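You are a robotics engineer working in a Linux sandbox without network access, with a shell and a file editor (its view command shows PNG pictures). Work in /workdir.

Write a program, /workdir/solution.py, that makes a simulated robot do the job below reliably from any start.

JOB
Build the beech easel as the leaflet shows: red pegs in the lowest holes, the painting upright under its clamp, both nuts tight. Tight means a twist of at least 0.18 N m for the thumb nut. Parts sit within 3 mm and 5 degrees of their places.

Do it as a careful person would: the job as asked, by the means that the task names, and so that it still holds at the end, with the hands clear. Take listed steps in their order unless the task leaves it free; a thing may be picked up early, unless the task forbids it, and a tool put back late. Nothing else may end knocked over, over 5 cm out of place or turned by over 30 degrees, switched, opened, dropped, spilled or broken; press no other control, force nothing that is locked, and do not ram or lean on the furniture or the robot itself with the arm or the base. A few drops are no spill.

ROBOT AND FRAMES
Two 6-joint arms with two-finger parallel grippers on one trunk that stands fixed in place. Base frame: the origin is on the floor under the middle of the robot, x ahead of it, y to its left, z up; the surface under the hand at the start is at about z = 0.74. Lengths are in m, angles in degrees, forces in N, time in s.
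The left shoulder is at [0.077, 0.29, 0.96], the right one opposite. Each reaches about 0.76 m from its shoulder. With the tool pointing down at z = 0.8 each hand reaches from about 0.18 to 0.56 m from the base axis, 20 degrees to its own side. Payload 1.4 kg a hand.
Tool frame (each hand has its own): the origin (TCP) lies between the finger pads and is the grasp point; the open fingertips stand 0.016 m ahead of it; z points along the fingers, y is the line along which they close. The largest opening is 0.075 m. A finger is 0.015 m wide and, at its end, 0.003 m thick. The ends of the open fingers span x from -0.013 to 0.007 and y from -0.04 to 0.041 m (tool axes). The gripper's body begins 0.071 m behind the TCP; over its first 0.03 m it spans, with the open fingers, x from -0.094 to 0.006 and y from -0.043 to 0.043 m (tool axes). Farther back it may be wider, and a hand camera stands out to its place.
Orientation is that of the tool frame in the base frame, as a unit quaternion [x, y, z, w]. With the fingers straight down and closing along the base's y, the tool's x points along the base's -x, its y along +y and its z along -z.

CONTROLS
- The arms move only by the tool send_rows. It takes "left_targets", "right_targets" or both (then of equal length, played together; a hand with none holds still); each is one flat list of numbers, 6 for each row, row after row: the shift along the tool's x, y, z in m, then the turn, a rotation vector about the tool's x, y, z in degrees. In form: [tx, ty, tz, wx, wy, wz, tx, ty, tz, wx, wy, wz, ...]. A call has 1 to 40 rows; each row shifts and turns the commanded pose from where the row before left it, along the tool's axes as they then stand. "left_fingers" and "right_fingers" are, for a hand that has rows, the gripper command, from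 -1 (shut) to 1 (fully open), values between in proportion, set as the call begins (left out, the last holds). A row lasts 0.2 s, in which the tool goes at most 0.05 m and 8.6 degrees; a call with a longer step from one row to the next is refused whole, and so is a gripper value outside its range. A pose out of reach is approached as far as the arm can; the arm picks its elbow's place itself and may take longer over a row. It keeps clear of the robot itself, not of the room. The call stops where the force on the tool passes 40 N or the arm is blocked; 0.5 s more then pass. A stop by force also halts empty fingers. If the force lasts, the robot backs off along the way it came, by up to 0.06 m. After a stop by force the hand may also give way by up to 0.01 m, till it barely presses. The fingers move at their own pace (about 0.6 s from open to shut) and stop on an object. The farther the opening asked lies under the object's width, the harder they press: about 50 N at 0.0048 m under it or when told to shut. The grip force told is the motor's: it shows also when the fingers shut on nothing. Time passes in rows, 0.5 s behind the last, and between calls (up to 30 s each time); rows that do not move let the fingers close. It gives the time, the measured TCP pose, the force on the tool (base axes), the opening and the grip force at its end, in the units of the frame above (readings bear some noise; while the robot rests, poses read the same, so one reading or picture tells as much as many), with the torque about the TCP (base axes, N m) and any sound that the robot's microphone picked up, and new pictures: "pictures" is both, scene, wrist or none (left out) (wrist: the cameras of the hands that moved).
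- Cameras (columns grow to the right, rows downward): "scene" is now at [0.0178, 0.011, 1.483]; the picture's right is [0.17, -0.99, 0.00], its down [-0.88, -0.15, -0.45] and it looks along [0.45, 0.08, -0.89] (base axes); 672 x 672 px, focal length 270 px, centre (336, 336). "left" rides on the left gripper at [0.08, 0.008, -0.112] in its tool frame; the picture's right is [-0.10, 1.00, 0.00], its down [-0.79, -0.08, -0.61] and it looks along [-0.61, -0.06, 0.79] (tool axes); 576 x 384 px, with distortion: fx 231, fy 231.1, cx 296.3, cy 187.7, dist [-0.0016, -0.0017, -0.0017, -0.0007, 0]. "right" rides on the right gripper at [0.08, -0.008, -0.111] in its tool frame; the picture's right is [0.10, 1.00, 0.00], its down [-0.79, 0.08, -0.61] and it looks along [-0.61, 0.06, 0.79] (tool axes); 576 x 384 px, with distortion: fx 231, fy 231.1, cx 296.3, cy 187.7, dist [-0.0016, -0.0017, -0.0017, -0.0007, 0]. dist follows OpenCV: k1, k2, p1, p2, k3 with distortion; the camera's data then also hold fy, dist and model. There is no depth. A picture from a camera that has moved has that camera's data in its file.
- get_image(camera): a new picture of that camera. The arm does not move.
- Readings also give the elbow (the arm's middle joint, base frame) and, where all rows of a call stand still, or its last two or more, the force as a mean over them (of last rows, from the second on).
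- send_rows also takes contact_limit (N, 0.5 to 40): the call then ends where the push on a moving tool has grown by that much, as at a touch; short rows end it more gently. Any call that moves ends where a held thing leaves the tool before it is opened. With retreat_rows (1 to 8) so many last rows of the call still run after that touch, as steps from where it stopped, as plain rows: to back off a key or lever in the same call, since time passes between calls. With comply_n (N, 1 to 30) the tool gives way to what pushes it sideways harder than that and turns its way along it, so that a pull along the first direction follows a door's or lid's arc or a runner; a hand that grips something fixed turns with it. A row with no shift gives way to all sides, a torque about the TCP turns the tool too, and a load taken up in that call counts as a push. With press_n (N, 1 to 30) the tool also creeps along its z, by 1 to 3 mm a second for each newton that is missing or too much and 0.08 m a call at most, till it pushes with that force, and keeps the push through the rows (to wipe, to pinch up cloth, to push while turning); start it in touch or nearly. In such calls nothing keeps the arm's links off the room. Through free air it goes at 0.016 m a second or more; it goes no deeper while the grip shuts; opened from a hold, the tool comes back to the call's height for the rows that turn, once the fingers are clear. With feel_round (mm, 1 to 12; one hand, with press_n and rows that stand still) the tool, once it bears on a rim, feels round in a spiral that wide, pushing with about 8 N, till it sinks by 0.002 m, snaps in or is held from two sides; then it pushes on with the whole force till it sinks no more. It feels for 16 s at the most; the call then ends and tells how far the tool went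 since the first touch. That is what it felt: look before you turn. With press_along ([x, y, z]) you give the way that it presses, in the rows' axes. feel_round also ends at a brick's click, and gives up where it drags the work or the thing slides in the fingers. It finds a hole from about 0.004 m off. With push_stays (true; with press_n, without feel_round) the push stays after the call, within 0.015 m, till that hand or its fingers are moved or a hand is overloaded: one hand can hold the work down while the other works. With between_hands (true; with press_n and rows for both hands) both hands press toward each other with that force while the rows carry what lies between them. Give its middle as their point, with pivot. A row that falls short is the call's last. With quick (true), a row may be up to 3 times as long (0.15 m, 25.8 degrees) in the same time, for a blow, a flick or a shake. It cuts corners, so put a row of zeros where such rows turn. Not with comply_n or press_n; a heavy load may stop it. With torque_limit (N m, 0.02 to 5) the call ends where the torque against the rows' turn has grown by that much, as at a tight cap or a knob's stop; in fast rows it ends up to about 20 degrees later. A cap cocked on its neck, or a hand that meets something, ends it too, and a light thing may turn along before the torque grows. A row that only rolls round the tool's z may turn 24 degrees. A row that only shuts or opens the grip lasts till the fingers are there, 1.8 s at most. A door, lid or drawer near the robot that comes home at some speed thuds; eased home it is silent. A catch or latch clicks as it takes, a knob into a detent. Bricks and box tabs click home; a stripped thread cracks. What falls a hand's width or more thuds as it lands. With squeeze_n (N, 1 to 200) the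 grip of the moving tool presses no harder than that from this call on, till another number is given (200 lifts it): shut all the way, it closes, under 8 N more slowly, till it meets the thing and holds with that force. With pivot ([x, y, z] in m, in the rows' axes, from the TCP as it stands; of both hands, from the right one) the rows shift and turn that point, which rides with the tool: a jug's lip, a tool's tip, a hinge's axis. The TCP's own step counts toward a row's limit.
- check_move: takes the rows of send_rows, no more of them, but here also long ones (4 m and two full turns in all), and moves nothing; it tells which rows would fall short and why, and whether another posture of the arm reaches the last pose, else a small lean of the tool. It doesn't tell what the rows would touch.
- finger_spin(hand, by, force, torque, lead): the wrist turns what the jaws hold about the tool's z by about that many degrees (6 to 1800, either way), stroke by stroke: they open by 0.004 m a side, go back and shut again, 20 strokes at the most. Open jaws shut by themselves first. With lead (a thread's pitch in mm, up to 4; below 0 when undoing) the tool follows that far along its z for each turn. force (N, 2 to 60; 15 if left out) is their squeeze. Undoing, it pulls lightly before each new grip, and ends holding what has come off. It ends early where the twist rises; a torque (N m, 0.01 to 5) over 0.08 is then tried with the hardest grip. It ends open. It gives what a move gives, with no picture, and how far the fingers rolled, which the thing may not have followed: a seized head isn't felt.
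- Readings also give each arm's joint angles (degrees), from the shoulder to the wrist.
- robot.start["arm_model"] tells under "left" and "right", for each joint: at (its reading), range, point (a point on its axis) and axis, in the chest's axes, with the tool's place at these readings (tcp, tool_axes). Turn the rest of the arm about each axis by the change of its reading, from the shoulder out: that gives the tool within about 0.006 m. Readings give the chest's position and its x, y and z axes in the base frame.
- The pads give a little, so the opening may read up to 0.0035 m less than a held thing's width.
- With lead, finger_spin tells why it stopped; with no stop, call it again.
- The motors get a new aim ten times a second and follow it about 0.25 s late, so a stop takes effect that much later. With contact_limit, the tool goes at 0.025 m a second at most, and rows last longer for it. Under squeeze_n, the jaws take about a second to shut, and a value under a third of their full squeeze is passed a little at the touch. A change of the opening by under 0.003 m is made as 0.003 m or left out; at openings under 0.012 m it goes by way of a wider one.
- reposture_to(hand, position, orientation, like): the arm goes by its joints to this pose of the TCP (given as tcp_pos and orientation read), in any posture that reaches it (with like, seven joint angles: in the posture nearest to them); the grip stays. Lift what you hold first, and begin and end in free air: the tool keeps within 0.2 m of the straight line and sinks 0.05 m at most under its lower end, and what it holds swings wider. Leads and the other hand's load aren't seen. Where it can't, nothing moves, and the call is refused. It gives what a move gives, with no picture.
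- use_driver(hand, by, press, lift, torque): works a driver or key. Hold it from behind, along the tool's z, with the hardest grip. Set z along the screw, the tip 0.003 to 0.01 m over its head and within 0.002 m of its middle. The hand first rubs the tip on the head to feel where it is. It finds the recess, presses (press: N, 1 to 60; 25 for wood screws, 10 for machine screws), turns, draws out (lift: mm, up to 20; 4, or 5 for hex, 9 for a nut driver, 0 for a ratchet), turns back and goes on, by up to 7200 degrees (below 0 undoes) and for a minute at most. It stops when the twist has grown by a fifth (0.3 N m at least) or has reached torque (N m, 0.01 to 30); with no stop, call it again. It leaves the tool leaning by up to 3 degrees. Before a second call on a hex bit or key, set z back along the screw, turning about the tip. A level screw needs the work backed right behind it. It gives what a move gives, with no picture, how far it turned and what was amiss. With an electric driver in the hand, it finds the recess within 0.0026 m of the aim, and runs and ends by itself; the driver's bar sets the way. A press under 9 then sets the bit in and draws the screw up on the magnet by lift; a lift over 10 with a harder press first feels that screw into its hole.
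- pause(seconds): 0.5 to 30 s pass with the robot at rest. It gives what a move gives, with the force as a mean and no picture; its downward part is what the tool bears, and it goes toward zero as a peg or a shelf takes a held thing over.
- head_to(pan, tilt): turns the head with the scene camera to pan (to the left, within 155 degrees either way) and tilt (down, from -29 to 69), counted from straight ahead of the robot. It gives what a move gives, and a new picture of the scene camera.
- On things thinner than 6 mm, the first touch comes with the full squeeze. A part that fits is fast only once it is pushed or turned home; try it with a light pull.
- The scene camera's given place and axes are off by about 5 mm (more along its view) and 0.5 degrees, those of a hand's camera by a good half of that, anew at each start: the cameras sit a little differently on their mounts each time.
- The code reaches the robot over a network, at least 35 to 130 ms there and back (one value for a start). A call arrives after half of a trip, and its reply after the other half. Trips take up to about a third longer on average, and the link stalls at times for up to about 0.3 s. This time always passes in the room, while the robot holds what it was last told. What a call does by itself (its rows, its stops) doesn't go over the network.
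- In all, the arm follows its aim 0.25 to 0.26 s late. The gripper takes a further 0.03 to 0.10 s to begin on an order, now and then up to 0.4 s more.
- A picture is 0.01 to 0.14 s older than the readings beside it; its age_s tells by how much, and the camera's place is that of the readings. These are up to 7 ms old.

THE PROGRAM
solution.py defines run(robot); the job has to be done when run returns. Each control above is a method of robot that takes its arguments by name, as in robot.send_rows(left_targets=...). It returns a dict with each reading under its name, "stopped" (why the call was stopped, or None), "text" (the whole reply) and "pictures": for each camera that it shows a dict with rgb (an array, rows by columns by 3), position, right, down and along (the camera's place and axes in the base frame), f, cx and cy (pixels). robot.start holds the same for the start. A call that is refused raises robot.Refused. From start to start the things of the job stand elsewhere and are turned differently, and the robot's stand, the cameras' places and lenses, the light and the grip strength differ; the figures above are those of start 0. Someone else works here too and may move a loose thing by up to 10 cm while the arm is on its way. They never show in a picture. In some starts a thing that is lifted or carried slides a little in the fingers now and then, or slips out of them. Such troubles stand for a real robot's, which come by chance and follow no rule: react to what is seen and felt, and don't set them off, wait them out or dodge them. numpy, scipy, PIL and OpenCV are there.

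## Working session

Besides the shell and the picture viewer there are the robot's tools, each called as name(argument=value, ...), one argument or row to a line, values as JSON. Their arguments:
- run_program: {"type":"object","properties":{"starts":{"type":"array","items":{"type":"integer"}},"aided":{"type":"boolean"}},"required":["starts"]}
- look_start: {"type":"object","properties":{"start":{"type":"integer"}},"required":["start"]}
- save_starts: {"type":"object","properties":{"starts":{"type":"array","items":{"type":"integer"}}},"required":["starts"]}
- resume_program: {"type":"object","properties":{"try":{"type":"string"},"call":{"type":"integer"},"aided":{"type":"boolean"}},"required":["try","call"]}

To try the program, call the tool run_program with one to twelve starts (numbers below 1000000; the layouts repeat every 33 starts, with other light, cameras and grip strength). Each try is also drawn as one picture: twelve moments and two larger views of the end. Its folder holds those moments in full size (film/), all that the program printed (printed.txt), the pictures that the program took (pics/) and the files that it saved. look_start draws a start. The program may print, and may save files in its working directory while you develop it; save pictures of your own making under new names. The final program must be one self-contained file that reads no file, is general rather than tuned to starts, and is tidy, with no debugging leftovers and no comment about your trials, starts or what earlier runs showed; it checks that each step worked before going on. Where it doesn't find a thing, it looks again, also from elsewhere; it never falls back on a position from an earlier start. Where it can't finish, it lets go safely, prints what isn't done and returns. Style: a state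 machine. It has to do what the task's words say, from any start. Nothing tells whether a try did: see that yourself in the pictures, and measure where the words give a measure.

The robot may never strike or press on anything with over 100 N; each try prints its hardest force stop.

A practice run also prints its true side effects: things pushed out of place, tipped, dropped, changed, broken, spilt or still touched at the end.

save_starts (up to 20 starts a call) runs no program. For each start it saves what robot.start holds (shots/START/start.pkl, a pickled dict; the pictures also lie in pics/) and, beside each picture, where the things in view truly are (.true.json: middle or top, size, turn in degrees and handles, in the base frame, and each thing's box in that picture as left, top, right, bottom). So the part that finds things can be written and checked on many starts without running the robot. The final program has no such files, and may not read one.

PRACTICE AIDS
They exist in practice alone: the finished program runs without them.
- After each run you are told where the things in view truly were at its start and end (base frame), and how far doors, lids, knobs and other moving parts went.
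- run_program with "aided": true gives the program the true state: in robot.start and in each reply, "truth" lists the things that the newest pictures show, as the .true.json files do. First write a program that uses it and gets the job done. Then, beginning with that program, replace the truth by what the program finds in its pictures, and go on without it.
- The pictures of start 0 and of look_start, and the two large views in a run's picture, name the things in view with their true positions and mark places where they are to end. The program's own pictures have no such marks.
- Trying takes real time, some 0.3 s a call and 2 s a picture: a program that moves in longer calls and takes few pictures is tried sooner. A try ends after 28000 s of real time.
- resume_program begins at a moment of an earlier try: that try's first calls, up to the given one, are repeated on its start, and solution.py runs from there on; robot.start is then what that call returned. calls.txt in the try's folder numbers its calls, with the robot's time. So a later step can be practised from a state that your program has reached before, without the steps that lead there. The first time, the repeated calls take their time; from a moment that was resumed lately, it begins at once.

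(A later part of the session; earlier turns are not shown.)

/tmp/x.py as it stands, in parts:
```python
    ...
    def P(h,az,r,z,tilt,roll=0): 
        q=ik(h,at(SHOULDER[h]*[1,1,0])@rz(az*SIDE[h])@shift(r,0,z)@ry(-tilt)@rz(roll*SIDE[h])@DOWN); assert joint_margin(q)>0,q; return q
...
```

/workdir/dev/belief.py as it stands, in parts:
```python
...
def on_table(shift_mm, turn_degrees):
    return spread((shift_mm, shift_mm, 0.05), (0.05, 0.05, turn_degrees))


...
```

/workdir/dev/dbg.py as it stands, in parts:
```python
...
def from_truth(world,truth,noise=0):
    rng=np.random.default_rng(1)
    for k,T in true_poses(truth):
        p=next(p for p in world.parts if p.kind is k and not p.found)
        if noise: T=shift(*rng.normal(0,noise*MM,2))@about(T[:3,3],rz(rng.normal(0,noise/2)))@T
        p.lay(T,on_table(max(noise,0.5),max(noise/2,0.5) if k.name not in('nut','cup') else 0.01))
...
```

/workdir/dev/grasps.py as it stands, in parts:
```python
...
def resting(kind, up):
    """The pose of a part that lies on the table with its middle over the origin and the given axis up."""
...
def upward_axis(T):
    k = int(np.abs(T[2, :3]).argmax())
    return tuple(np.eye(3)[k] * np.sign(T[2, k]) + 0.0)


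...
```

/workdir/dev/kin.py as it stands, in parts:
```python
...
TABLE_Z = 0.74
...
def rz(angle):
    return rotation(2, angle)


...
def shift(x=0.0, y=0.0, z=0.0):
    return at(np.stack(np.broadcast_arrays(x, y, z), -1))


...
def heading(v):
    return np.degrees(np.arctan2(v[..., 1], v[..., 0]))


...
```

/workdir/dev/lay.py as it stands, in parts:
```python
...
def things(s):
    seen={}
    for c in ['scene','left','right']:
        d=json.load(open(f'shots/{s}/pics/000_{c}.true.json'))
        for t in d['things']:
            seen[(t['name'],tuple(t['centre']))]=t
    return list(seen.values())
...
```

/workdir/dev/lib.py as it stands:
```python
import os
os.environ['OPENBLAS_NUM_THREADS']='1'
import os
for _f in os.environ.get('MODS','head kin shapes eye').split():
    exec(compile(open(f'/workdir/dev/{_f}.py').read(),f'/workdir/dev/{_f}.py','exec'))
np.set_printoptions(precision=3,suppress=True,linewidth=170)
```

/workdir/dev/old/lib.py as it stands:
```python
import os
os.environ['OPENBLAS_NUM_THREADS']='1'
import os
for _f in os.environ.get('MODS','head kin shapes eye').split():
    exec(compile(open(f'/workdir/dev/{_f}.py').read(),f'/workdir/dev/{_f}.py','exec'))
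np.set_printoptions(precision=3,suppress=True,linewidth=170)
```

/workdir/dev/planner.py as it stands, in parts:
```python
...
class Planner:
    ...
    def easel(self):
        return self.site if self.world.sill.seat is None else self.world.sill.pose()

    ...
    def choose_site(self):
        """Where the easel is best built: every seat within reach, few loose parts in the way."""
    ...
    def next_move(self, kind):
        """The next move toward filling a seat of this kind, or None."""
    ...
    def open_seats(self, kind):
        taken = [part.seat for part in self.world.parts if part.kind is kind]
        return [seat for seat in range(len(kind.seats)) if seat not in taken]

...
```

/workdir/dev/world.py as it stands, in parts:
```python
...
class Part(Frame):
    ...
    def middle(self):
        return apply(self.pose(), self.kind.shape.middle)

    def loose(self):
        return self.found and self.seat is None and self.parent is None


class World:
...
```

```bash
cd /workdir; cat dev/planner.py dev/dbg.py dev/t_site.py dev/t_fit.py dev/crop.py dev/lay.py
```

```text
# ---------------------------------------------------------------- what to move next, and how

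@dataclass
class Move:
    """One part taken by one hand and put in a seat (target in the easel's frame) or on the table."""
    part: Part
    hand: str
    grasp: Grasps
    slack: tuple
    target: np.ndarray
    seat: int = None


def parked(hand):
    side = SIDE[hand]
    return ik(hand, at(SHOULDER[hand] * [1, 1, 0]) @ rz(70 * side) @ shift(0.24, 0, 1.0) @ DOWN)


def whole_arm(hand, q):
    frames = link_frames(hand, q)
    return np.vstack([carried(frames[-1], hand_balls(hand, FULL_OPENING)[::5]), arm_balls(frames)])


def best_few(cost, count, within=3.0):
    """Some of the cheap options, the cheapest first."""
    order = np.argsort(cost)[:(cost < cost.min(initial=1e6) + within).sum()]
    return order[np.unique((np.linspace(0, 1, count) ** 2 * (len(order) - 1)).astype(int))] if len(order) else order


class Planner:
    FOOTPRINT = np.array([[[-100, 100], [-14, 14], [0, 60]], [[-85, 85], [-123, 30], [0, 60]],
                          [[-26, 26], [-169, -123], [0, 60]]]) * MM
    ELBOW_ROOM = 0.03
    LIFT = 0.035

    def __init__(self, world):
        self.world, self.site, self.failed = world, None, []

    def easel(self):
        return self.site if self.world.sill.seat is None else self.world.sill.pose()

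    def offset(self, hand):
        return self.world.tools[hand].offset()

    def obstacles(self, without=()):
        obstacles = Obstacles()
        obstacles.boxes += self.world.furniture.boxes
        for part in self.world.parts:
            if part.found and part not in without and not isinstance(part.parent, Tool):
                obstacles.add_part(part.kind, part.pose(), part)
        return obstacles

    def room(self, hand, poses, width, obstacles):
        """The cost of the room that arm and hand have along some ways (n, k, 4, 4), and the best opening."""
        q = ik(hand, poses)
        other = whole_arm(OTHER[hand], parked(OTHER[hand]))
        room, slacks = np.full((2, len(poses)), -1.0), np.array([0.016, 0.009])
        for w, k in itertools.product(np.unique(width), range(2)):
            which = (width == w) & (room[0] < 0.007)
            if which.any():
                space = Space(hand, min(w + slacks[k], FULL_OPENING), obstacles, other=other)
                room[k, which] = space.clearance(q[which].reshape(-1, 6), 2.0).reshape(which.sum(), -1).min(1)
        return room_cost(room.max(0)), slacks[room.argmax(0)]

    def ways(self, T, grasps):
        """The tool's poses on the way to a part on the table, at it, and lifted."""
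        grip = T @ grasps.poses
        return np.stack([grip @ shift(z=-grasps.overlap - 0.012), grip, shift(z=self.LIFT) @ grip], -3)

    def picks(self, part, hand, obstacles):
        """For each grasp of a loose part: its cost, the opening, and the part's pose as it is taken."""
        kind, T = part.kind, part.pose()
        grasps = grasps_of(kind.name, upward_axis(T))
        poses = T @ (kind.spins if kind.round else SAME[None])
        ways = self.ways(poses[:, None], grasps)
        cost, slack = reach_cost(hand, ways, self.offset(hand)), np.zeros(ways.shape[:2])
        which = np.isfinite(cost)
        if which.any():
            room, slack[which] = self.room(hand, ways[which][:, :2], grasps.width[np.nonzero(which)[1]], obstacles)
            cost[which] += room
        for failed_hand, tool in self.failed:
            distance, angle = gap(ways[:, :, 1], tool)
            cost += 2.0 * ((failed_hand == hand) & (distance < 0.015) & (angle < 12))
        spin, every = cost.argmin(0), np.arange(len(grasps.cost))
        return cost[spin, every], slack[spin, every], poses[spin]

    def fits(self, kind, up, seat, hand, obstacles):
        """The fittings that an arm can do where the easel is, with their costs."""
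        fittings = fittings_of(kind.name, up, seat, hand)
        ways = self.easel() @ fittings.poses
        cost = fittings.cost + reach_cost(hand, ways, self.offset(hand))
        which = np.argsort(cost)[:min(np.isfinite(cost).sum(), 300)]
        room = np.full(len(cost), np.inf)
        if len(which):
            room[which] = self.room(hand, ways[which], grasps_of(kind.name, up).width[fittings.grasp[which]], obstacles)[0]
        return fittings, cost + room

    def choose_site(self):
        """Where the easel is best built: every seat within reach, few loose parts in the way."""
        x, y, yaw = [a.ravel() for a in np.meshgrid(np.arange(0.25, 0.53, 0.015), np.arange(-0.42, 0.43, 0.02),
                                                    np.arange(0, 360, 10.0))]
        sites = shift(x, y, TABLE_Z) @ rz(yaw) @ shift(y=-POSTS_Y * MM)
        outline = apply(sites, np.vstack([corners(box.ravel()) for box in self.FOOTPRINT]))
        sites = sites[self.world.table_room(outline).min(1) > 0.02]
        cost = np.min([[norm(apply(sites, seat[:3, 3])[:, :2] - SHOULDER[hand][:2]) for seat in KINDS['nut'].seats]
                       for hand in HANDS], 0).max(0)
        cost = np.square(np.maximum(cost - 0.33, 0) / 0.02)
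        for name in ('ledge', 'peg', 'painting', 'upright', 'clamp', 'cup', 'head rail', 'dipper rail', 'foot'):
            kind = KINDS[name]
            keep = np.argsort(cost)[:min(np.isfinite(cost).sum(), 2500)]
            sites, cost = sites[keep], cost[keep]
            for seat in range(len(kind.seats)):
                by_hand = []
                for hand in HANDS:
                    fittings = fittings_of(name, upward_axis(kind.rest), seat, hand)
                    some = best_few(fittings.cost, 30, 4.0)
                    by_hand.append((reach_cost(hand, sites[:, None, None] @ fittings.poses[some], self.offset(hand))
                                    + fittings.cost[some]).min(1))
                cost = cost + np.min(by_hand, 0)
        area = Obstacles().add(SAME, self.FOOTPRINT)
        for part in self.world.parts[1:]:
            balls = carried(inv(sites) @ part.pose(), part_balls(part.kind, 0.03))
            cost = cost + 0.7 * (area.clearance(balls) < self.ELBOW_ROOM)
        for k in np.argsort(cost)[:min(np.isfinite(cost).sum(), 150)]:
            self.site = sites[k]
            if all(self.within_reach(KINDS[name]) for name in ('peg', 'ledge', 'upright', 'painting', 'cup', 'dipper rail', 'foot')):
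                return True
        return False

    def within_reach(self, kind):
        for seat in range(len(kind.seats)):
            obstacles = Obstacles()
            obstacles.boxes += self.world.furniture.boxes
            for other, T in seats_before(kind, seat):
                obstacles.add_part(other, self.site @ T)
            if not any((self.fits(kind, upward_axis(kind.rest), seat, hand, obstacles)[1] < 12).any() for hand in HANDS):
                return False
        return True

    def intruders(self):
        """Loose parts that lie where the easel is to stand."""
        area = Obstacles().add(self.easel(), self.FOOTPRINT)
        return [part for part in self.world.parts[1:] if part.loose()
                and area.clearance(carried(part.pose()[None], part_balls(part.kind)))[0] < self.ELBOW_ROOM - 0.01]

    def free_places(self, part):
        """Poses on the table where a part could be laid, and how crowded each is."""
        kind, up = part.kind, upward_axis(part.pose())
        x, y, yaw = [a.ravel() for a in np.meshgrid(np.arange(0.22, 0.6, 0.025), np.arange(-0.58, 0.59, 0.025),
                                                    np.arange(0, 360, 20.0) if not kind.round else [0])]
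        places = shift(x, y) @ rz(yaw) @ resting(kind, up)
        places = places[self.world.table_room(apply(places, corners(np.c_[kind.shape.lo, kind.shape.hi].ravel()))).min(1) > 0.015]
        balls = carried(places, part_balls(kind, 0.025))
        site = Obstacles().add(self.easel(), self.FOOTPRINT).clearance(balls)
        room = np.minimum(self.obstacles([part]).clearance(balls), site - self.ELBOW_ROOM + 0.012)
        keep = room > 0.016
        return places[keep], np.square(np.maximum(0.038 - room[keep], 0) / 0.016)

    def next_move(self, kind):
        """The next move toward filling a seat of this kind, or None."""
        for part in self.intruders():
            move = self.aside(part)
            if move:
                return move
        parts = [part for part in self.world.parts if part.kind is kind and part.loose()]
        moves = [self.direct(part) for part in parts]
        if any(moves):
            return min((m for m in moves if m), key=lambda m: m[0])[1]
        return next(filter(None, map(self.aside, parts)), None)

    def open_seats(self, kind):
        taken = [part.seat for part in self.world.parts if part.kind is kind]
        return [seat for seat in range(len(kind.seats)) if seat not in taken]

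    def direct(self, part):
        """The cheapest way of a part straight into a seat, as (cost, move), or None."""
        kind, up, best = part.kind, upward_axis(part.pose()), None
        grasps = grasps_of(kind.name, up)
        for hand in HANDS:
            pick, slack, poses = self.picks(part, hand, self.obstacles())
            for seat in self.open_seats(kind) if np.isfinite(pick).any() else ():
                fittings, cost = self.fits(kind, up, seat, hand, self.obstacles([part]))
                total = cost + pick[fittings.grasp]
                if total.min(initial=np.inf) < (best[0] if best else fittings.cost.min(initial=0) + 9):
                    k = total.argmin()
                    g = fittings.grasp[k]
                    grasp = grasps[g]
                    spin = inv(part.pose()) @ poses[g]
                    grasp.poses = spin @ grasp.poses
                    target = kind.seats[seat] @ kind.spins[fittings.spin[k]] @ inv(spin)
                    best = total[k], Move(part, hand, grasp, (slack[g], fittings.slack[k]), target, seat)
        return best

    def onward(self, part, places):
        """For places on the table: the cost of taking the part from there to a seat, by reach alone."""
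        kind, up = part.kind, upward_axis(part.pose())
        grasps, options = grasps_of(kind.name, up), []
        for hand, seat in itertools.product(HANDS, self.open_seats(kind)[:1]):
            fittings, cost = self.fits(kind, up, seat, hand, Obstacles())
            by_grasp = np.full(len(grasps.cost), np.inf)
            np.minimum.at(by_grasp, fittings.grasp, cost)
            some = best_few(by_grasp, 12)
            spins = kind.spins[::3] if kind.round else SAME[None]
            ways = self.ways((places[:, None] @ spins)[:, :, None], grasps[some]).reshape(len(places), -1, 3, 4, 4)
            cost = reach_cost(hand, ways, self.offset(hand)) + np.tile(by_grasp[some], len(spins))
            options.append((hand, ways, np.tile(grasps.width[some], len(spins)), cost))
        return options

    def aside(self, part):
        """A move to a free place on the table, if possible one from which the part can be built in."""
        kind, T = part.kind, part.pose()
        grasps, (places, crowding) = grasps_of(kind.name, upward_axis(T)), self.free_places(part)
        obstacles, others, lay = self.obstacles(), self.obstacles([part]), []
        for hand in HANDS:
            pick, slack, poses = self.picks(part, hand, obstacles)
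            some = best_few(pick + grasps.cost, 14)
            if len(some) and len(places):
                chosen = grasps[some]
                spins = inv(T) @ poses[some]
                chosen.poses = spins @ chosen.poses
                cost = reach_cost(hand, self.ways(places[:, None], chosen), self.offset(hand)) + pick[some] + chosen.cost
                lay.append((hand, chosen, slack[some], cost))
        if not lay:
            return None
        there = np.min([cost.min(1) for *_, cost in lay], 0) + crowding + 2 * norm(places[:, :3, 3] - T[:3, 3])
        keep = np.nonzero(np.isfinite(there))[0]
        if not len(keep):
            return None
        onward = self.onward(part, places[keep])
        middle = 20 + 30 * norm(places[keep][:, :2, 3] - [0.38, self.easel()[1, 3] / 2])
        further = np.min([cost.min(1, initial=np.inf) for *_, cost in onward] + [middle], 0)
        best = None
        for n, i in enumerate(np.argsort(there[keep] + further)[:400]):
            if best and (n > 40 or best[0] < there[keep[i]] + further[i] + 0.3):
                break
            then = middle[i]
            for hand, ways, width, cost in onward:
                which = np.isfinite(cost[i])
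                if which.any():
                    then = min(then, (cost[i, which] + self.room(hand, ways[i, which], width[which], others)[0]).min())
            for hand, chosen, slack, cost in lay:
                which = np.nonzero(np.isfinite(cost[keep[i]]))[0]
                if len(which):
                    room, release = self.room(hand, self.ways(places[keep[i]], chosen[which]), chosen.width[which], others)
                    total = cost[keep[i], which] + room + then + there[keep[i]] - min(c[keep[i]].min() for *_, c in lay)
                    k = total.argmin()
                    if total[k] < (best[0] if best else np.inf):
                        best = total[k], Move(part, hand, chosen[which[k]], (slack[which[k]], release[k]), places[keep[i]])

NAME={'easel sill':'sill','easel foot':'foot','dipper rail':'dipper rail','dipper cup':'cup','easel upright':'upright','ledge peg':'peg','easel ledge':'ledge','small canvas painting':'painting','canvas clamp':'clamp','head rail':'head rail','thumb nut':'nut'}
def true_poses(truth):
    out=[]
    for t in truth:
        if t['name'] in NAME:
            k=KINDS[NAME[t['name']]]; R=rz(t['yaw'])@k.rest
            out.append((k,at(np.array(t['centre'])-R[:3,:3]@k.shape.middle)@R))
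    return out
def from_truth(world,truth,noise=0):
    rng=np.random.default_rng(1)
    for k,T in true_poses(truth):
        p=next(p for p in world.parts if p.kind is k and not p.found)
        if noise: T=shift(*rng.normal(0,noise*MM,2))@about(T[:3,3],rz(rng.normal(0,noise/2)))@T
        p.lay(T,on_table(max(noise,0.5),max(noise/2,0.5) if k.name not in('nut','cup') else 0.01))
def overlay(fit,z=2,box=None):
    pic,E=fit.picture,fit.final
    x0,y0,x1,y1=box or (0,0,pic.width,pic.height)
    im=cv2.resize((255*(pic.rgb[y0:y1,x0:x1,::-1]/255)**0.8).astype(np.uint8),None,fx=z,fy=z,interpolation=cv2.INTER_CUBIC)
    t,s=E.match(np.zeros(len(E.pixel)),1.0)
    for p,w in zip(E.pixel-[x0,y0],s):
        cv2.circle(im,tuple((((p+0.5)*z-0.5)*16).astype(int)),14,(0,255,0) if w>0.3 else (0,0,255),-1,cv2.LINE_AA,4)
    return im
import os; os.environ['MODS']='head kin shapes parts space grasps'
from lib import *
import time
for k in KINDS.values():
    up=upward_axis(k.rest); t=time.time(); g=grasps_of(k.name,up)
    F=[fittings_of(k.name,up,s,'right') for s in range(len(k.seats))]
    print('\n',k.name,len(g.cost),[len(f.cost) for f in F],'%.1fs'%(time.time()-t))
    if k.name=='sill': continue
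    for r in (0.30,0.35,0.40,0.45,0.50):
        row=[]
        for yaw in range(0,360,30):
            # yaw: direction of the easel's +y (back) relative to the direction away from the shoulder
            E=at([0.06+r,-0.3,TABLE_Z])@rz(yaw-90)@shift(y=-POSTS_Y*MM)
            c=max((f.cost+reach_cost('right',E@f.poses,0)).min(initial=np.inf) for f in F)
            row.append('%4.1f'%c if np.isfinite(c) else '   -')
        print('%.2f'%r,' '.join(row))
import os; os.environ['MODS']='head kin shapes parts eye belief world dbg'
from lib import *
from crop import *
import time,sys,lay
os.chdir('/workdir')
ims=[]
for s in range(6):
    l=L('012_start%d'%s); w=World(l[0]); truth=lay.things(s); from_truth(w,truth,2.0)
    w.read(l[2]); pic=Picture(l[2]['pictures']['scene']); w.aim_head(pic)
    def err():
        e=[min(norm(p.middle()-apply(T,k.shape.middle)) for k,T in true_poses(truth) if k is p.kind) for p in w.parts if p.found]
        return (np.array(e)*1000).round(1)
    def go(pic,cam,chosen):
        t=time.time(); f=w.fit(pic,cam,chosen); f.accept()
        print(s,cam,'%.2fs'%(time.time()-t),' '.join('%s:%d/%.2f'%(p.kind.name[:3] if hasattr(p,'kind') else 'fin',f.seen[p],f.support[p]) for p in chosen if f.seen[p]>5)); return f
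    parts=[p for p in w.parts if p.found]
    f=go(pic,'scene',parts); print(err())
    for i in (3,4,5):
        w.read(l[i])
        for h in HANDS:
            pic=Picture(l[i]['pictures'][h])
            if i==3: go(pic,h,[w.tools[h]])
            f=go(pic,h,parts)
            if s==2: ims.append(overlay(f,1.5,(0,0,576,260)))
    print(err())
    for h in HANDS: print(h,w.tools[h].offset(),w.belief.mean[w.cameras[h].slots]*([1000]*3+[57.3]*3))
sheet(ims,2)
import pickle,numpy as np,cv2
_L={}
def L(run):
    if run not in _L: _L[run]=pickle.load(open(f'/workdir/runs/{run}/log.pkl','rb'))
    return _L[run]
def C(run,i,x,y,w=120,h=90,z=4):
    im=cv2.copyMakeBorder(L(run)[i]['pic']['rgb'][:,:,::-1],100,100,100,100,cv2.BORDER_CONSTANT)
    c=im[y-h//2+100:y+h//2+100,x-w//2+100:x+w//2+100]
    c=(255*(c/255.)**0.7).astype(np.uint8)
    return cv2.resize(c,None,fx=z,fy=z,interpolation=cv2.INTER_CUBIC)
def sheet(t,n=3,f='/tmp/a.png'):
    t=list(t)
    while len(t)%n: t.append(t[0]*0)
    cv2.imwrite(f,np.vstack([np.hstack(t[i:i+n]) for i in range(0,len(t),n)]))
import json,sys,glob,numpy as np,cv2
def things(s):
    seen={}
    for c in ['scene','left','right']:
        d=json.load(open(f'shots/{s}/pics/000_{c}.true.json'))
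        for t in d['things']:
            seen[(t['name'],tuple(t['centre']))]=t
    return list(seen.values())
if __name__=='__main__':
    tiles=[]
    for s in range(33):
        im=np.full((300,480,3),255,np.uint8)
        def P(x,y): return (int(240-y*380),int(330-x*380))
        for sh in (0.3,-0.3):
            cv2.circle(im,P(0.06,sh),3,(0,0,0),-1)
            cv2.circle(im,P(0.06,sh),int(0.5*380),(200,200,200),1)
        for t in things(s):
            c=np.array(t['centre'][:2]);sz=t['size'];a=np.radians(t['yaw'])
            sx,sy=sz[0],sz[1]
            if t['tilt']==90: sx,sy=sz[0],sz[2]
            ex=np.array([np.cos(a),np.sin(a)]);ey=np.array([-ex[1],ex[0]])
            pts=[P(*(c+ex*sx/2*i+ey*sy/2*j)) for i,j in((1,1),(1,-1),(-1,-1),(-1,1))]
            col={'ledge peg':(0,0,255),'thumb nut':(0,0,0),'small canvas painting':(0,160,0),'easel foot':(255,0,0),'easel sill':(255,0,255),'canvas clamp':(0,0,120)}.get(t['name'],(0,130,200))
            cv2.polylines(im,[np.array(pts)],True,col,1)
            cv2.line(im,P(*c),P(*(c+ex*0.03)),(0,0,255))
            cv2.putText(im,t['name'].split()[0][:1]+t['name'].split()[-1][:3],P(*c),0,0.35,(0,0,0))
        cv2.putText(im,str(s)+' n=%d'%len(things(s)),(5,15),0,0.5,(0,0,0))
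        cv2.rectangle(im,(0,0),(479,299),(0,0,0))
        tiles.append(im)
    tiles+= [tiles[0]*0]*3
    for k in range(3):
        cv2.imwrite(f'/tmp/lay{k}.png',np.vstack([np.hstack(tiles[k*12+i*3:k*12+i*3+3]) for i in range(4)]))
```

```bash
cd /workdir; cat dev/old/arm0.py; cat solution.py | tail -60; ls shots/0 shots/0/pics; ls runs
```

```text
np.set_printoptions(precision=3,suppress=True,linewidth=170)
FRICTION = np.array([0.55, 1.6, 1.1, 1.15, 1.15, 0.9])
SAG = np.array([0.0, 0.4, 0.0, 0.05, 0.0, 0.0])
class Arm:
    def __init__(s, robot, hand):
        s.robot, s.hand = robot, hand
        s.read(robot.start); s.aim = s.q.copy()
    def read(s, reply):
        s.reply = reply
        q = np.array(reply[s.hand + '_joint angles'])[[0, 1, 3, 4, 5, 6]]
        T = pose(Rotation.from_quat(reply[s.hand + '_orientation']).as_matrix(), reply[s.hand + '_tcp_pos'])
        F = fk(s.hand, q); J = jacobian(s.hand, q)
        w = np.array([1/0.0002]*3+[1/0.0008]*3)
        e = np.r_[T[:3,3]-F[:3,3], turn_vector(T[:3,:3]@F[:3,:3].T)]
        A = np.vstack([J*w[:,None], np.eye(6)/0.0007])
        s.q = q + np.degrees(np.linalg.lstsq(A, np.r_[e*w, np.zeros(6)], rcond=None)[0])
        s.T = fk(s.hand, s.q)
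    def send(s, aims, **kw):
        rows=[]; last=s.aim; A=fk(s.hand,last)
        for aim in aims:
            aim=np.clip(aim,LIMITS[:,0]+0.7,LIMITS[:,1]-0.7)
            n=1
            while True:
                P=[A]+[fk(s.hand,last+(aim-last)*i/n) for i in range(1,n+1)]
                g=np.array([gap(a,b) for a,b in zip(P,P[1:])]); over=(g/[0.048,8.3]).max()
                if over<=1: break
                n=max(n+1,int(n*over))
            for B in P[1:]:
                t=twist(A,B); rows.append(np.r_[t[:3],np.degrees(t[3:])]); A=B
            last=aim
        s.aim=last
        for i in range(0,len(rows),40):
            k=dict(kw)
            if i+40<len(rows): k.pop('pictures',None)
            r=s.robot.send_rows(**{s.hand+'_targets':[float(v) for v in np.concatenate(rows[i:i+40])]},**k)
            s.read(r)
            if r['stopped'] or 'out of reach' in r['text']: print('STOP',r['stopped'],[l for l in r['text'].split('\n') if 'hand' in l])
        return r
    def follow(s, qs, hold=0, **kw):
        aims=[]; last=s.q.copy()
        for q in qs:
            way=np.where(abs(q-last)>0.12,np.sign(q-last),0)
            last=np.where(way!=0,q,last)
            aims.append(last+SAG+way*FRICTION)
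        return s.send(aims+[aims[-1]]*hold,**kw)
    def joint_move(s,T,**kw):
        q=ik(s.hand,T); assert joint_margin(q)>0,(T,q)
        return s.follow([q],**kw)
    def line(s,T,step=0.03,**kw):
        d,a=gap(s.T,T); n=int(max(1,math.ceil(d/step),math.ceil(a/6)))
        return s.follow([ik(s.hand,between(s.T,T,i/n)) for i in range(1,n+1)],**kw)
    def err(s,T): return np.r_[(s.T-T)[:3,3]*1000,np.degrees(turn_vector(s.T[:3,:3]@T[:3,:3].T))].round(1)


def fk(hand, q):
    return link_frames(hand, q)[-1]


def ik(hand, T):
    """Joint angles for a tool pose; not a number where it is too far away."""
    s = SIDE[hand]
    wrist = T[..., :3, 3] - 0.044 * T[..., :3, 0] - 0.1663 * T[..., :3, 2] - SHOULDER[hand]
    azimuth = heading(wrist)
    M = rz(-azimuth) @ T @ rx(-90 * s)
    pitch = np.arctan2(-s * M[..., 0, 1], -s * M[..., 2, 1]) % (2 * math.pi)
    r, z = norm(wrist[..., :2]) - 0.02 - 0.074 * np.sin(pitch), wrist[..., 2] - 0.074 * np.cos(pitch)
    cos = (r * r + z * z - UPPER_ARM ** 2 - FOREARM ** 2) / (2 * UPPER_ARM * FOREARM)
    bend = np.arccos(np.where(np.abs(cos) <= 1, cos, np.nan))
    shoulder = np.arctan2(r, z) - np.arctan2(FOREARM * np.sin(bend), UPPER_ARM + FOREARM * np.cos(bend))
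    elbow = bend + FOREARM_BEND
    return np.degrees(np.stack([-s * np.radians(azimuth), shoulder, elbow, pitch - shoulder - elbow,
                                np.arccos(np.clip(M[..., 1, 1], -1, 1)),
                                np.arctan2(-s * M[..., 1, 0], s * M[..., 1, 2])], -1))


def joint_twists(hand, q):
    """What one radian of each joint does to the tool, as twists about the base's origin (6x6)."""
    s = SIDE[hand]
    F = link_frames(hand, q)
    axes = np.array([-s * UP, F[0][:3, 1], F[0][:3, 1], F[0][:3, 1], -s * F[2][:3, 0], F[4][:3, 1]])
    points = np.array([SHOULDER[hand]] + [F[i][:3, 3] for i in (0, 1, 2, 3, 3)])
    return np.vstack([np.cross(points, axes).T, axes.T])


def joint_margin(q):
    """How far the joints are from their stops, from a stretched elbow and from a folded wrist."""
    low, high = LIMITS[:, 0] + [60, 0, 6, 0, 12, 0], LIMITS[:, 1] - [60, 0, 0, 0, 12, 0]
    return np.nan_to_num(np.minimum(q - low, high - q).min(-1), nan=-99.0)

import pickle
FRICTION = np.array([0.45, 1.5, 0.7, 0.9, 0.95, 0.6]); SAG = np.array([0.0, 0.4, 0.0, 0.05, 0.0, 0.0])
def run(robot):
    Q=lambda r,h: np.array(r[h+'_joint angles'])[[0,1,3,4,5,6]]
    aim={h:Q(robot.start,h) for h in HANDS}; log=[]
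    def go(goal,pictures):
        rows={}
        n=int(max(max(abs(goal[h]-aim[h]).max()/3.5,np.abs(goal[h]-aim[h])[1:4].sum()/7) for h in HANDS))+2
        for h in HANDS:
            P=fk(h,aim[h]+np.linspace(0,1,n+1)[:,None]*(goal[h]-aim[h])); t=twist(P[:-1],P[1:]); t[:,3:]=np.degrees(t[:,3:])
            rows[h+'_targets']=[float(v) for v in t.ravel()]+[0.0]*18; aim[h]=goal[h]
        r=robot.send_rows(**rows,pictures=pictures)
        if r['stopped'] or 'short' in r['text'] or 'reach' in r['text']: print(r['text'])
        log.append({k:v for k,v in r.items()})
    log.append({k:v for k,v in robot.start.items()})
    def P(h,az,r,z,tilt,roll=0): 
        q=ik(h,at(SHOULDER[h]*[1,1,0])@rz(az*SIDE[h])@shift(r,0,z)@ry(-tilt)@rz(roll*SIDE[h])@DOWN); assert joint_margin(q)>0,q; return q
    go({h:P(h,70,0.24,1.0,0) for h in HANDS},'none')
    log.append(robot.head_to(pan=0,tilt=58))
    go({h:P(h,0,0.26,0.99,0) for h in HANDS},'wrist')
    go({h:P(h,-30,0.30,0.96,0) for h in HANDS},'wrist')
    go({h:P(h,-12,0.42,0.98,12,-25) for h in HANDS},'wrist')
    pickle.dump(log,open('log.pkl','wb'))
shots/0:
pics
start.pkl

shots/0/pics:
000_left.json
000_left.png
000_left.true.json
000_right.json
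000_right.png
000_right.true.json
000_scene.json
000_scene.png
000_scene.true.json
002_start1
004_start0
005_start1
006_start0
006_start1
007_start0
008_start0
009_start0
009_start1
010_start0
011_start0
012_start0
012_start1
012_start2
012_start3
012_start4
012_start5
```

View /workdir/start0/pics/000_scene.png

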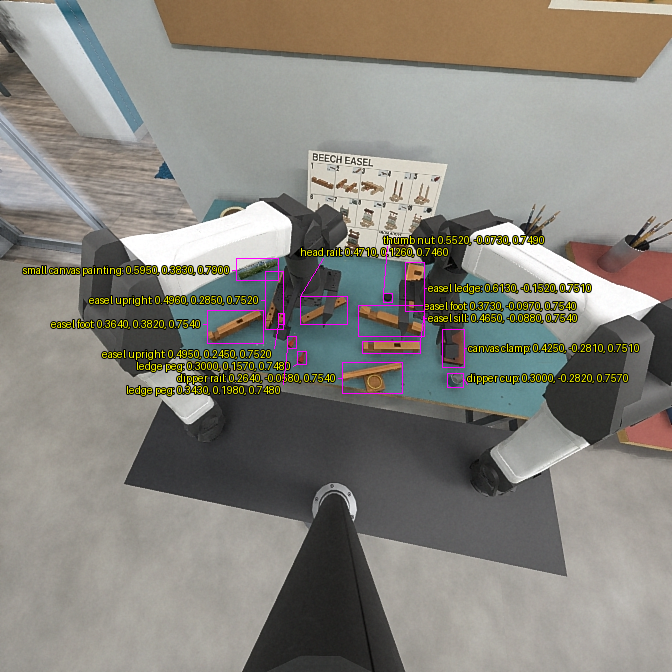

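```bash
cd /workdir; python3 - <<'E'
import lay,pickle,json
for t in lay.things(0): print(t)
print(pickle.load(open('dev/tables.pkl','rb')))
for s in range(33):
    T=lay.things(s); print(s,len(T),[ (t['name'],t['centre'],t['yaw']) for t in T if 'leaf' in t['name']], [t['name'] for t in T if t['name'].split()[-1] not in 'sill foot rail cup upright peg ledge painting clamp nut'.split()])
E
```

```text
{'name': 'easel sill', 'centre': [0.465, -0.088, 0.754], 'size': [0.2, 0.028, 0.028], 'yaw': 79.0, 'tilt': 0, 'foot_top_z': [0.74, 0.768], 'box': [245, 162, 349, 211]}
{'name': 'easel foot', 'centre': [0.364, 0.382, 0.754], 'size': [0.024, 0.166, 0.028], 'yaw': -140.0, 'tilt': 0, 'foot_top_z': [0.74, 0.768], 'box': [527, 153, 596, 198]}
{'name': 'easel foot', 'centre': [0.373, -0.097, 0.754], 'size': [0.024, 0.166, 0.028], 'yaw': -171.0, 'tilt': 0, 'foot_top_z': [0.74, 0.768], 'box': [251, 126, 368, 153]}
{'name': 'dipper rail', 'centre': [0.264, -0.058, 0.754], 'size': [0.17, 0.062, 0.028], 'yaw': -69.0, 'tilt': 0, 'foot_top_z': [0.74, 0.768], 'box': [291, 26, 431, 107]}
{'name': 'dipper cup', 'centre': [0.3, -0.282, 0.757], 'size': [0.032, 0.032, 0.034], 'yaw': -91.0, 'tilt': 0, 'foot_top_z': [0.74, 0.774], 'box': [148, 50, 187, 85]}
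{'name': 'easel upright', 'centre': [0.495, 0.245, 0.752], 'size': [0.018, 0.024, 0.243], 'yaw': -91.0, 'tilt': 90, 'foot_top_z': [0.74, 0.764], 'box': [437, 161, 519, 256]}
{'name': 'ledge peg', 'centre': [0.3, 0.157, 0.748], 'size': [0.016, 0.016, 0.038], 'yaw': -100.0, 'tilt': 90, 'foot_top_z': [0.74, 0.756], 'box': [479, 97, 507, 125]}
{'name': 'easel upright', 'centre': [0.496, 0.285, 0.752], 'size': [0.018, 0.024, 0.243], 'yaw': -90.0, 'tilt': 90, 'foot_top_z': [0.74, 0.764], 'box': [453, 164, 540, 256]}
{'name': 'ledge peg', 'centre': [0.343, 0.198, 0.748], 'size': [0.016, 0.016, 0.038], 'yaw': -107.0, 'tilt': 90, 'foot_top_z': [0.74, 0.756], 'box': [485, 129, 513, 154]}
{'name': 'easel ledge', 'centre': [0.613, -0.152, 0.751], 'size': [0.18, 0.056, 0.023], 'yaw': 174.0, 'tilt': 0, 'foot_top_z': [0.74, 0.763], 'box': [245, 204, 285, 272]}
{'name': 'small canvas painting', 'centre': [0.595, 0.383, 0.79], 'size': [0.14, 0.016, 0.1], 'yaw': -51.0, 'tilt': 0, 'foot_top_z': [0.74, 0.84], 'box': [463, 236, 572, 301]}
{'name': 'canvas clamp', 'centre': [0.425, -0.281, 0.751], 'size': [0.148, 0.056, 0.022], 'yaw': -1.0, 'tilt': 0, 'foot_top_z': [0.74, 0.762], 'box': [155, 102, 209, 196]}
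{'name': 'head rail', 'centre': [0.471, 0.126, 0.746], 'size': [0.16, 0.024, 0.012], 'yaw': 130.0, 'tilt': 0, 'foot_top_z': [0.74, 0.752], 'box': [388, 175, 465, 215]}
{'name': 'thumb nut', 'centre': [0.552, -0.073, 0.749], 'size': [0.028, 0.028, 0.019], 'yaw': -55.0, 'tilt': 0, 'foot_top_z': [0.74, 0.759], 'box': [298, 217, 312, 231]}
{'name': 'thumb nut', 'centre': [0.545, -0.253, 0.749], 'size': [0.028, 0.028, 0.019], 'yaw': -137.0, 'tilt': 0, 'foot_top_z': [0.74, 0.759]}
{0: (np.float64(0.24499999999999988), np.float64(0.7249999999999998), np.float64(-0.5899999999999997), np.float64(0.619150000000001)), 1: (np.float64(0.18499999999999994), np.float64(0.8249999999999996), np.float64(-0.89), np.float64(0.6700000000000014)), 2: (np.float64(0.34499999999999986), np.float64(1.0449999999999995), np.float64(-0.6799999999999998), np.float64(0.5750000000000014)), 3: (np.float64(0.18999999999999995), np.float64(0.8649999999999997), np.float64(-0.5599999999999997), np.float64(0.6800000000000014)), 4: (np.float64(0.23499999999999993), np.float64(0.9199999999999996), np.float64(-0.6549999999999998), np.float64(0.5550000000000014)), 5: (np.float64(0.19499999999999995), np.float64(0.8899999999999997), np.float64(-0.5649999999999997), np.float64(0.6200000000000013)), 6: (np.float64(0.22999999999999993), np.float64(0.9149999999999996), np.float64(-0.6699999999999998), np.float64(0.5650000000000012)), 7: (np.float64(0.22999999999999993), np.float64(0.9099999999999996), np.float64(-0.7099999999999999), np.float64(0.5550000000000014)), 8: (np.float64(0.18999999999999995), np.float64(0.774545000000007), np.float64(-0.6349999999999998), np.float64(0.6100000000000013)), 9: (np.float64(0.19499999999999995), np.float64(0.8949999999999996), np.float64(-0.7099999999999999), np.float64(0.4750000000000013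)), 10: (np.float64(0.24499999999999988), np.float64(0.9349999999999996), np.float64(-0.6499999999999998), np.float64(0.5100000000000012)), 11: (np.float64(0.17499999999999993), np.float64(0.6549999999999997), np.float64(-0.6699999999999998), np.float64(0.5050000000000011)), 12: (np.float64(0.18499999999999994), np.float64(0.8819300000000018), np.float64(-0.6999999999999998), np.float64(0.5650000000000012)), 13: (np.float64(0.2549999999999999), np.float64(0.9549999999999996), np.float64(-0.6999999999999998), np.float64(0.5700000000000013)), 14: (np.float64(0.23499999999999993), np.float64(0.9199999999999996), np.float64(-0.5844499999999997), np.float64(0.6400000000000013)), 15: (np.float64(0.18999999999999995), np.float64(0.8649999999999997), np.float64(-0.7499999999999999), np.float64(0.5050000000000011)), 16: (np.float64(0.18999999999999995), np.float64(0.7499999999999997), np.float64(-0.6649999999999998), np.float64(0.5150000000000013)), 17: (np.float64(0.28999999999999987), np.float64(0.9749999999999995), np.float64(-0.6549999999999998), np.float64(0.6150000000000014)), 18: (np.float64(0.1999999999999999), np.float64(0.8949999999999996), np.float64(-0.7049999999999998), np.float64(0.5100000000000012)), 19: (np.float64(0.2949999999999999), np.float64(0.9999999999999996), np.float64(-0.6399999999999998), np.float64(0.5700000000000013)), 20: (np.float64(0.18999999999999995), np.float64(0.8799999999999997), np.float64(-0.6449999999999998), np.float64(0.5600000000000013)), 21: (np.float64(0.23499999999999993), np.float64(0.9099999999999996), np.float64(-0.6399999999999998), np.float64(0.6300000000000013)), 22: (np.float64(0.1999999999999999), np.float64(0.8399999999999996), np.float64(-0.6649999999999998), np.float64(0.5750000000000014)), 23: (np.float64(0.28499999999999986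), np.float64(0.9849999999999995), np.float64(-0.6349999999999998), np.float64(0.6550000000000015)), 24: (np.float64(0.23999999999999988), np.float64(0.9199999999999996), np.float64(-0.6499999999999998), np.float64(0.6150000000000014)), 25: (np.float64(0.2949999999999999), np.float64(0.9899999999999995), np.float64(-0.7499999999999999), np.float64(0.5300000000000012)), 26: (np.float64(0.28499999999999986), np.float64(0.9799999999999995), np.float64(-0.6099999999999998), np.float64(0.6700000000000014)), 27: (np.float64(0.24499999999999988), np.float64(0.9349999999999996), np.float64(-0.6649999999999998), np.float64(0.6250000000000012)), 28: (np.float64(0.24499999999999988), np.float64(0.7837500000000088), np.float64(-0.7049999999999998), np.float64(0.4900000000000012)), 29: (np.float64(0.24499999999999988), np.float64(0.9599999999999996), np.float64(-0.6799999999999998), np.float64(0.5350000000000014)), 30: (np.float64(0.23999999999999988), np.float64(0.9399999999999996), np.float64(-0.7849999999999999), np.float64(0.5100000000000012)), 31: (np.float64(0.22999999999999993), np.float64(0.9249999999999996), np.float64(-0.6649999999999998), np.float64(0.5950000000000014)), 32: (np.float64(0.23499999999999993), np.float64(0.7899999999999997), np.float64(-0.6249999999999998), np.float64(0.5550000000000014))}
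0 15 [] []
1 16 [('leaflet', [0.691, -0.045, 0.873], -82.0)] ['leaflet']
2 15 [] []
3 15 [] []
4 15 [] []
5 15 [] []
6 15 [] []
7 15 [] []
8 15 [] []
9 15 [] []
10 15 [] []
11 15 [] []
12 15 [] []
13 15 [] []
14 15 [] []
15 15 [] []
16 16 [('leaflet', [0.72, -0.043, 0.873], -91.0)] ['leaflet']
17 15 [] []
18 15 [] []
19 15 [] []
20 15 [] []
21 14 [] []
22 16 [('leaflet', [0.702, -0.051, 0.873], -93.0)] ['leaflet']
23 15 [] []
24 15 [] []
25 15 [] []
26 15 [] []
27 15 [] []
28 15 [] []
29 16 [('leaflet', [0.778, -0.125, 0.873], -88.0)] ['leaflet']
30 15 [] []
31 16 [('leaflet', [0.727, -0.17, 0.873], -90.0)] ['leaflet']
32 15 [] []
```

```bash
cd /workdir/dev; cat > t_plan.py <<'E'
import os; os.environ['MODS']='head kin shapes parts eye belief space world grasps planner dbg'
from lib import *
import time,sys,lay,pickle
os.chdir('/workdir')
TAB=pickle.load(open('dev/tables.pkl','rb'))
def setup(s):
    st=pickle.load(open(f'shots/{s}/start.pkl','rb'))
    w=World(st); truth=lay.things(s); from_truth(w,truth)
    x0,x1,y0,y1=TAB[s]
    w.table=np.array([[x0,y0],[x0+0.68,y1]])
    lf=[t for t in truth if t['name']=='leaflet']
    c,yaw=(lf[0]['centre'],lf[0]['yaw']) if lf else ([max(x0+0.55,0.72),-0.06,0],-90)
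    w.furniture.add(shift(c[0],c[1],TABLE_Z)@rz(yaw),np.array([[[-0.21,0.21],[-0.097,0.097],[0,0.09]],[[-0.21,0.21],[-0.045,0.097],[0.09,0.18]],[[-0.21,0.21],[0.007,0.097],[0.18,0.265]]]),'leaflet')
    return w
def dry(s,verbose=False):
    w=setup(s); P=Planner(w); t=time.time()
    for p in w.parts:
        if not p.found: p.lay(shift(0.3,-0.55)@resting(p.kind,upward_axis(p.kind.rest)),on_table(1,1))
    ok=P.choose_site(); ts=time.time()-t
    if not ok: print(s,'NO SITE'); return
    log=[]
    for kind in KINDS.values():
        while P.open_seats(kind):
            t=time.time(); m=P.next_move(kind); dt=time.time()-t
            if m is None: log.append('FAIL %s'%kind.name); 
            if m is None or len(log)>30:
                p=next(p for p in w.parts if p.kind is kind and p.loose()); seat=P.open_seats(kind)[0]
                log[-1]+=str(p.middle()[:2].round(2))
                p.fix(None,P.site@kind.seats[seat],on_table(1,1)); p.seat=seat; continue
            if m.seat is None: m.part.lay(m.target,on_table(1,1)); log.append('(%s %s)'%(m.part.kind.name[:4],m.hand[0]))
            else:
                m.part.fix(None,P.easel()@m.target,on_table(1,1)); m.part.seat=m.seat; log.append('%s %s'%(kind.name[:4],m.hand[0]))
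                if kind.name=='sill': w.sill.fix(None,P.site,on_table(1,1))
            if dt>3: log[-1]+='[%.0fs]'%dt
    print(s,'site',P.site[:2,3].round(2),heading(P.site[:3,1]).round(),'%.0fs'%ts,len(log),', '.join(log),flush=True)
if __name__=='__main__':
    for s in map(int,sys.argv[1:]): dry(s)
E
time python3 t_plan.py 0 1
```

```text
0 site [0.3  0.16] 180.0 4s 24 (upri l), (peg r), (peg l), (head l), sill r, foot r, foot l, dipp l, upri l, (upri l), upri l, peg r, (peg r), peg l, (ledg r), ledg r, (pain l), pain l, clam r, head l, nut r, nut r, (cup r), cup l
1 site [ 0.26 -0.15] 170.0 2s 25 (foot l), (ledg r), (cup r), sill l, foot l, (foot l), foot r, (dipp l), dipp r, (upri l), upri r, (upri l), upri r, (peg l), peg r, (peg l), peg l, ledg l, (pain l), pain l, clam r, head l, nut r, nut r, cup r
real	0m41.358s
user	0m34.209s
sys	0m7.012s
```

```bash
cd /workdir/dev; (python3 t_plan.py $(seq 2 17) > /tmp/p1.txt 2>&1 &) ; python3 t_plan.py $(seq 18 32) > /tmp/p2.txt 2>&1; sleep 20; cat /tmp/p1.txt /tmp/p2.txt
```

```text
2 site [0.49 0.33] 70.0 5s 24 (upri l), (pain l), (head l), FAIL sill[ 0.67 -0.09], foot l, foot r, dipp l, (upri l), upri r, (upri l), upri r, peg l, peg l, (ledg r), ledg l, pain l, (clam r), clam l, head l, (nut r), nut l, (nut r), nut l, cup r
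3 site [ 0.28 -0.13] 160.0 2s 23 (ledg r), (nut r), (nut r), sill r, foot l, foot r, dipp r, (upri l)[4s], upri l, (upri l), upri l, (peg l), peg r, (peg l), peg l, ledg l, (pain l), pain l, clam r, head l, nut r, nut r, cup r
4 site [0.3  0.17] -170.0 2s 23 (upri l), (upri l), (head l), sill r, foot l, (foot r), foot l, (dipp r), dipp l, upri l, upri l, peg r, (peg l), peg l, (ledg r), ledg r, (pain l), pain l, clam r, head l, nut r, nut r, cup l
5 site [ 0.27 -0.13] 170.0 1s 23 (dipp r), (nut r), sill r, foot r, (foot r), foot l, dipp r, (upri l), upri r, (upri l), upri l, (peg l), peg r, (peg l), peg l, ledg r, (pain l), pain l, clam r, head l, nut r, nut r, cup r
6 site [0.3  0.19] -170.0 2s 31 (upri r), (upri l), (peg r), (head l), (sill l), sill l, (foot l), foot l, (foot r), foot l, dipp l, upri r, (upri r), upri l, peg r, (peg r), (peg r), (peg r), (peg r), (peg r), (peg r), (peg r), (peg r), (peg r), (peg r), (peg r), (peg r), (peg r), (peg r), (peg r), (peg r)[0.27 0.05][ 0.48 -0.33][0.51 0.34][ 0.55 -0.44][0.34 0.42][ 0.33 -0.22][ 0.29 -0.09][ 0.39 -0.18]
7 site [ 0.3  -0.19] 170.0 2s 25 (foot r), (ledg r), (cup r), sill r, foot r, foot l, (dipp r), dipp r, (upri l), upri l, (upri l), upri r, (peg l), peg r, (peg l), peg l, ledg l, (pain l), pain r, (clam r), clam r, head l, nut r, nut r, cup r
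8 site [ 0.28 -0.19] 160.0 2s 26 (dipp r), (ledg r), (nut r), (nut r), sill r, (foot l), foot r, (foot r), foot r, dipp r, (upri l)[3s], upri r, (upri l), upri r, (peg l), peg r, (peg l), peg l, ledg r, (pain l), pain r, clam r, head l, nut r, nut r, cup r
9 site [0.28 0.17] -160.0 3s 31 (upri l), (peg r), (head l), sill r, foot l, (foot r), foot l, (dipp r), (dipp r), (dipp r), (dipp r), (dipp r), (dipp r), (dipp r), (dipp r), (dipp r), (dipp r), (dipp r), (dipp r), (dipp r), (dipp r), (dipp r), (dipp r), (dipp r), (dipp r), (dipp r), (dipp r), (dipp r), (dipp r), (dipp r), (dipp r)[ 0.3  -0.15][0.47 0.03][0.54 0.35][ 0.28 -0.04][0.24 0.02][ 0.46 -0.4 ][0.54 0.23][ 0.46 -0.48][0.34 0.37][ 0.42 -0.24][ 0.4  -0.57][ 0.33 -0.47]
10 site [0.32 0.21] -170.0 2s 24 (foot l), (upri l), (head l), sill r, foot l, (foot r), foot l, dipp l, upri l, (upri l), upri l, peg r, (peg r), peg l, ledg r, (pain l), pain l, (clam r), clam l, head l, nut r, (nut r), nut l, cup l
11 site [0.26 0.19] -160.0 2s 31 (upri l), (pain l), (head l), sill r, foot l, (foot r), foot l, (dipp r), dipp l, upri l, (upri l), (upri l), (upri l), (upri l), (upri l), (upri l), (upri l), (upri l), (upri l), (upri l), (upri l)[3s], (upri l)[3s], (upri l), (upri l)[3s], (upri l)[3s], (upri l)[3s], (upri l)[3s], (upri l)[3s], (upri l)[3s], (upri l)[3s], (upri l)[3s][ 0.42 -0.  ][0.32 0.02][0.37 0.02][ 0.52 -0.23][0.49 0.32][ 0.56 -0.35][0.39 0.4 ][ 0.38 -0.16][ 0.41 -0.09][ 0.3  -0.29]
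12 site [ 0.26 -0.11] 170.0 2s 25 (foot l), (foot r), (dipp r), sill l, foot l, foot r, dipp r, (upri l)[4s], upri r, (upri l), upri r, (peg l), (peg r), peg r, (peg r), peg l, (ledg r), ledg r, (pain l), pain l, clam r, head l, nut r, nut r, cup r
18 site [ 0.27 -0.15] 170.0 4s 22 (nut r), (cup r), sill r, foot r, foot l, dipp r, (upri l), upri r, (upri l), upri r, (peg l), peg r, (peg l), peg l, ledg r, (pain l), pain r, clam r, head r, nut r, nut r, cup r
19 site [0.36 0.13] -170.0 2s 26 (upri l), (peg l), (peg l), (head l), (cup l), FAIL sill[ 0.68 -0.16], foot l, (foot l), foot l, (dipp l), dipp l, upri l, (upri l), upri r, (peg r), peg l, (peg r), peg r, ledg r, (pain l), pain l, FAIL clamp[ 0.7  -0.42], head l, nut l, nut r, cup l
20 site [ 0.26 -0.11] 170.0 2s 24 (foot r), (foot r), (dipp l), sill r, foot r, foot r, dipp r, (upri l)[4s], upri r[3s], (upri l), upri l, (peg l), peg r, (peg l), peg l, (ledg r), ledg r, (pain l), pain l, clam r, head l, nut r, nut r, cup r
21 site [ 0.3  -0.19] 170.0 2s 25 (dipp l), (ledg l), (nut r), sill r, (foot l), foot r, FAIL foot[ 0.63 -0.14], dipp r, (upri l), upri r, (upri l), upri r, (peg l), peg r, (peg l), peg l, ledg l, (pain l), pain r, (clam r), clam r, head l, nut r, nut r, cup r
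22 site [ 0.29 -0.17] 160.0 2s 24 (foot r), (ledg r), sill r, foot r, (foot l), foot r, (dipp r), dipp r, upri l, (upri l), upri r, (peg l), peg r, (peg l), peg l, ledg r, (pain l), pain r, (clam r), clam r, head r, nut r, nut r, cup r
23 site [ 0.37 -0.15] -160.0 2s 28 (dipp r), (ledg r), (nut r), (nut r), (cup r), sill l, foot r, foot l, dipp r, (upri l), (upri r), upri r, (upri l), (upri r), upri r, (peg l), peg r, (peg l), peg l, ledg l, (pain l), pain r, (clam r), clam l, head l, nut r, nut r, cup l
24 site [0.32 0.21] -170.0 2s 29 (foot l), (dipp r), (upri l), (upri l), (peg l), (head l), (sill l), sill r, foot l, (foot r), foot l, dipp l, upri l, (upri l), upri l, peg l, (peg l), peg r, (ledg r), ledg r, (pain l), pain l, (clam r), clam l, head l, nut r, (nut r), nut l, cup l
25 site [0.36 0.13] -170.0 2s 22 (upri l), (upri l), (peg l), (peg l), (head l), sill r, foot r, foot l, (dipp r), dipp l, upri l, upri l, peg l, peg r, ledg r, (pain l), pain l, clam r, head l, nut l, nut r, cup l
26 site [ 0.37 -0.15] -160.0 2s 26 (foot r), (nut r), sill l, foot r, foot l, (dipp l), dipp r, (upri l), upri r, (upri l), upri r, (peg l), peg r, (peg l), peg l, (ledg r), ledg l, (pain l), pain r, (clam r), clam l, head l, nut r, nut r, (cup r), cup l
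27 site [0.32 0.21] -170.0 2s 26 (foot l), (upri l), (upri l), (peg l), (head l), sill r, foot l, (foot r), foot l, dipp l, upri l, (upri l), upri l, peg l, (peg l), peg r, (ledg l), ledg r, (pain l), pain l, clam l, head l, nut l, nut l, (cup r), cup l
28 site [0.32 0.21] -170.0 2s 31 (upri l), (head l), sill l, (foot l), foot l, (foot r), foot l, (dipp r), (dipp r), (dipp r), (dipp r), (dipp r), (dipp r), (dipp r), (dipp r), (dipp r), (dipp r), (dipp r), (dipp r), (dipp r), (dipp r), (dipp r), (dipp r), (dipp r), (dipp r), (dipp r), (dipp r), (dipp r), (dipp r), (dipp r), (dipp r)[ 0.32 -0.15][0.53 0.07][0.44 0.42][ 0.4  -0.08][0.32 0.04][ 0.48 -0.39][0.59 0.28][ 0.48 -0.18][0.52 0.4 ][ 0.63 -0.53][ 0.49 -0.08][ 0.61 -0.3 ]
29 site [0.32 0.21] -170.0 2s 31 (upri l), (head l), sill r, foot l, (foot r), foot l, (dipp r), (dipp r), (dipp r), (dipp r), (dipp r), (dipp r), (dipp r), (dipp r), (dipp r), (dipp r), (dipp r), (dipp r), (dipp r), (dipp r), (dipp r), (dipp r), (dipp r), (dipp r), (dipp r), (dipp r), (dipp r), (dipp r), (dipp r), (dipp r), (dipp r)[ 0.32 -0.1 ][0.54 0.08][0.54 0.4 ][0.28 0.05][0.36 0.07][ 0.59 -0.4 ][0.58 0.22][ 0.47 -0.14][0.42 0.4 ][ 0.31 -0.28][ 0.26 -0.32][ 0.5  -0.43]
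30 site [0.32 0.21] -170.0 2s 26 (upri l), (peg l), (head l), sill r, (foot l), foot l, (foot r), foot l, (dipp r), dipp l, upri r, (upri l), upri l, peg l, (peg l), peg r, ledg r, (pain l), pain l, clam r, head l, nut r, (nut r), nut l, (cup r), cup l
31 site [0.3  0.19] -170.0 2s 24 (upri l), (upri l), (peg r), (peg l), (head l), sill r, foot r, (foot l), foot l, (dipp l), dipp l, upri r, upri l, peg l, peg r, ledg r, (pain l), pain l, (clam r), clam l, head l, nut r, nut l, cup l
32 site [ 0.3  -0.19] 170.0 2s 21 (foot r), (ledg l), (nut r), sill r, foot r, (foot l), foot r, dipp r, upri l, (upri l), upri r, peg r, (peg l), peg l, ledg l, FAIL painting[0.66 0.33], clam r, head l, nut r, nut r, cup r
```

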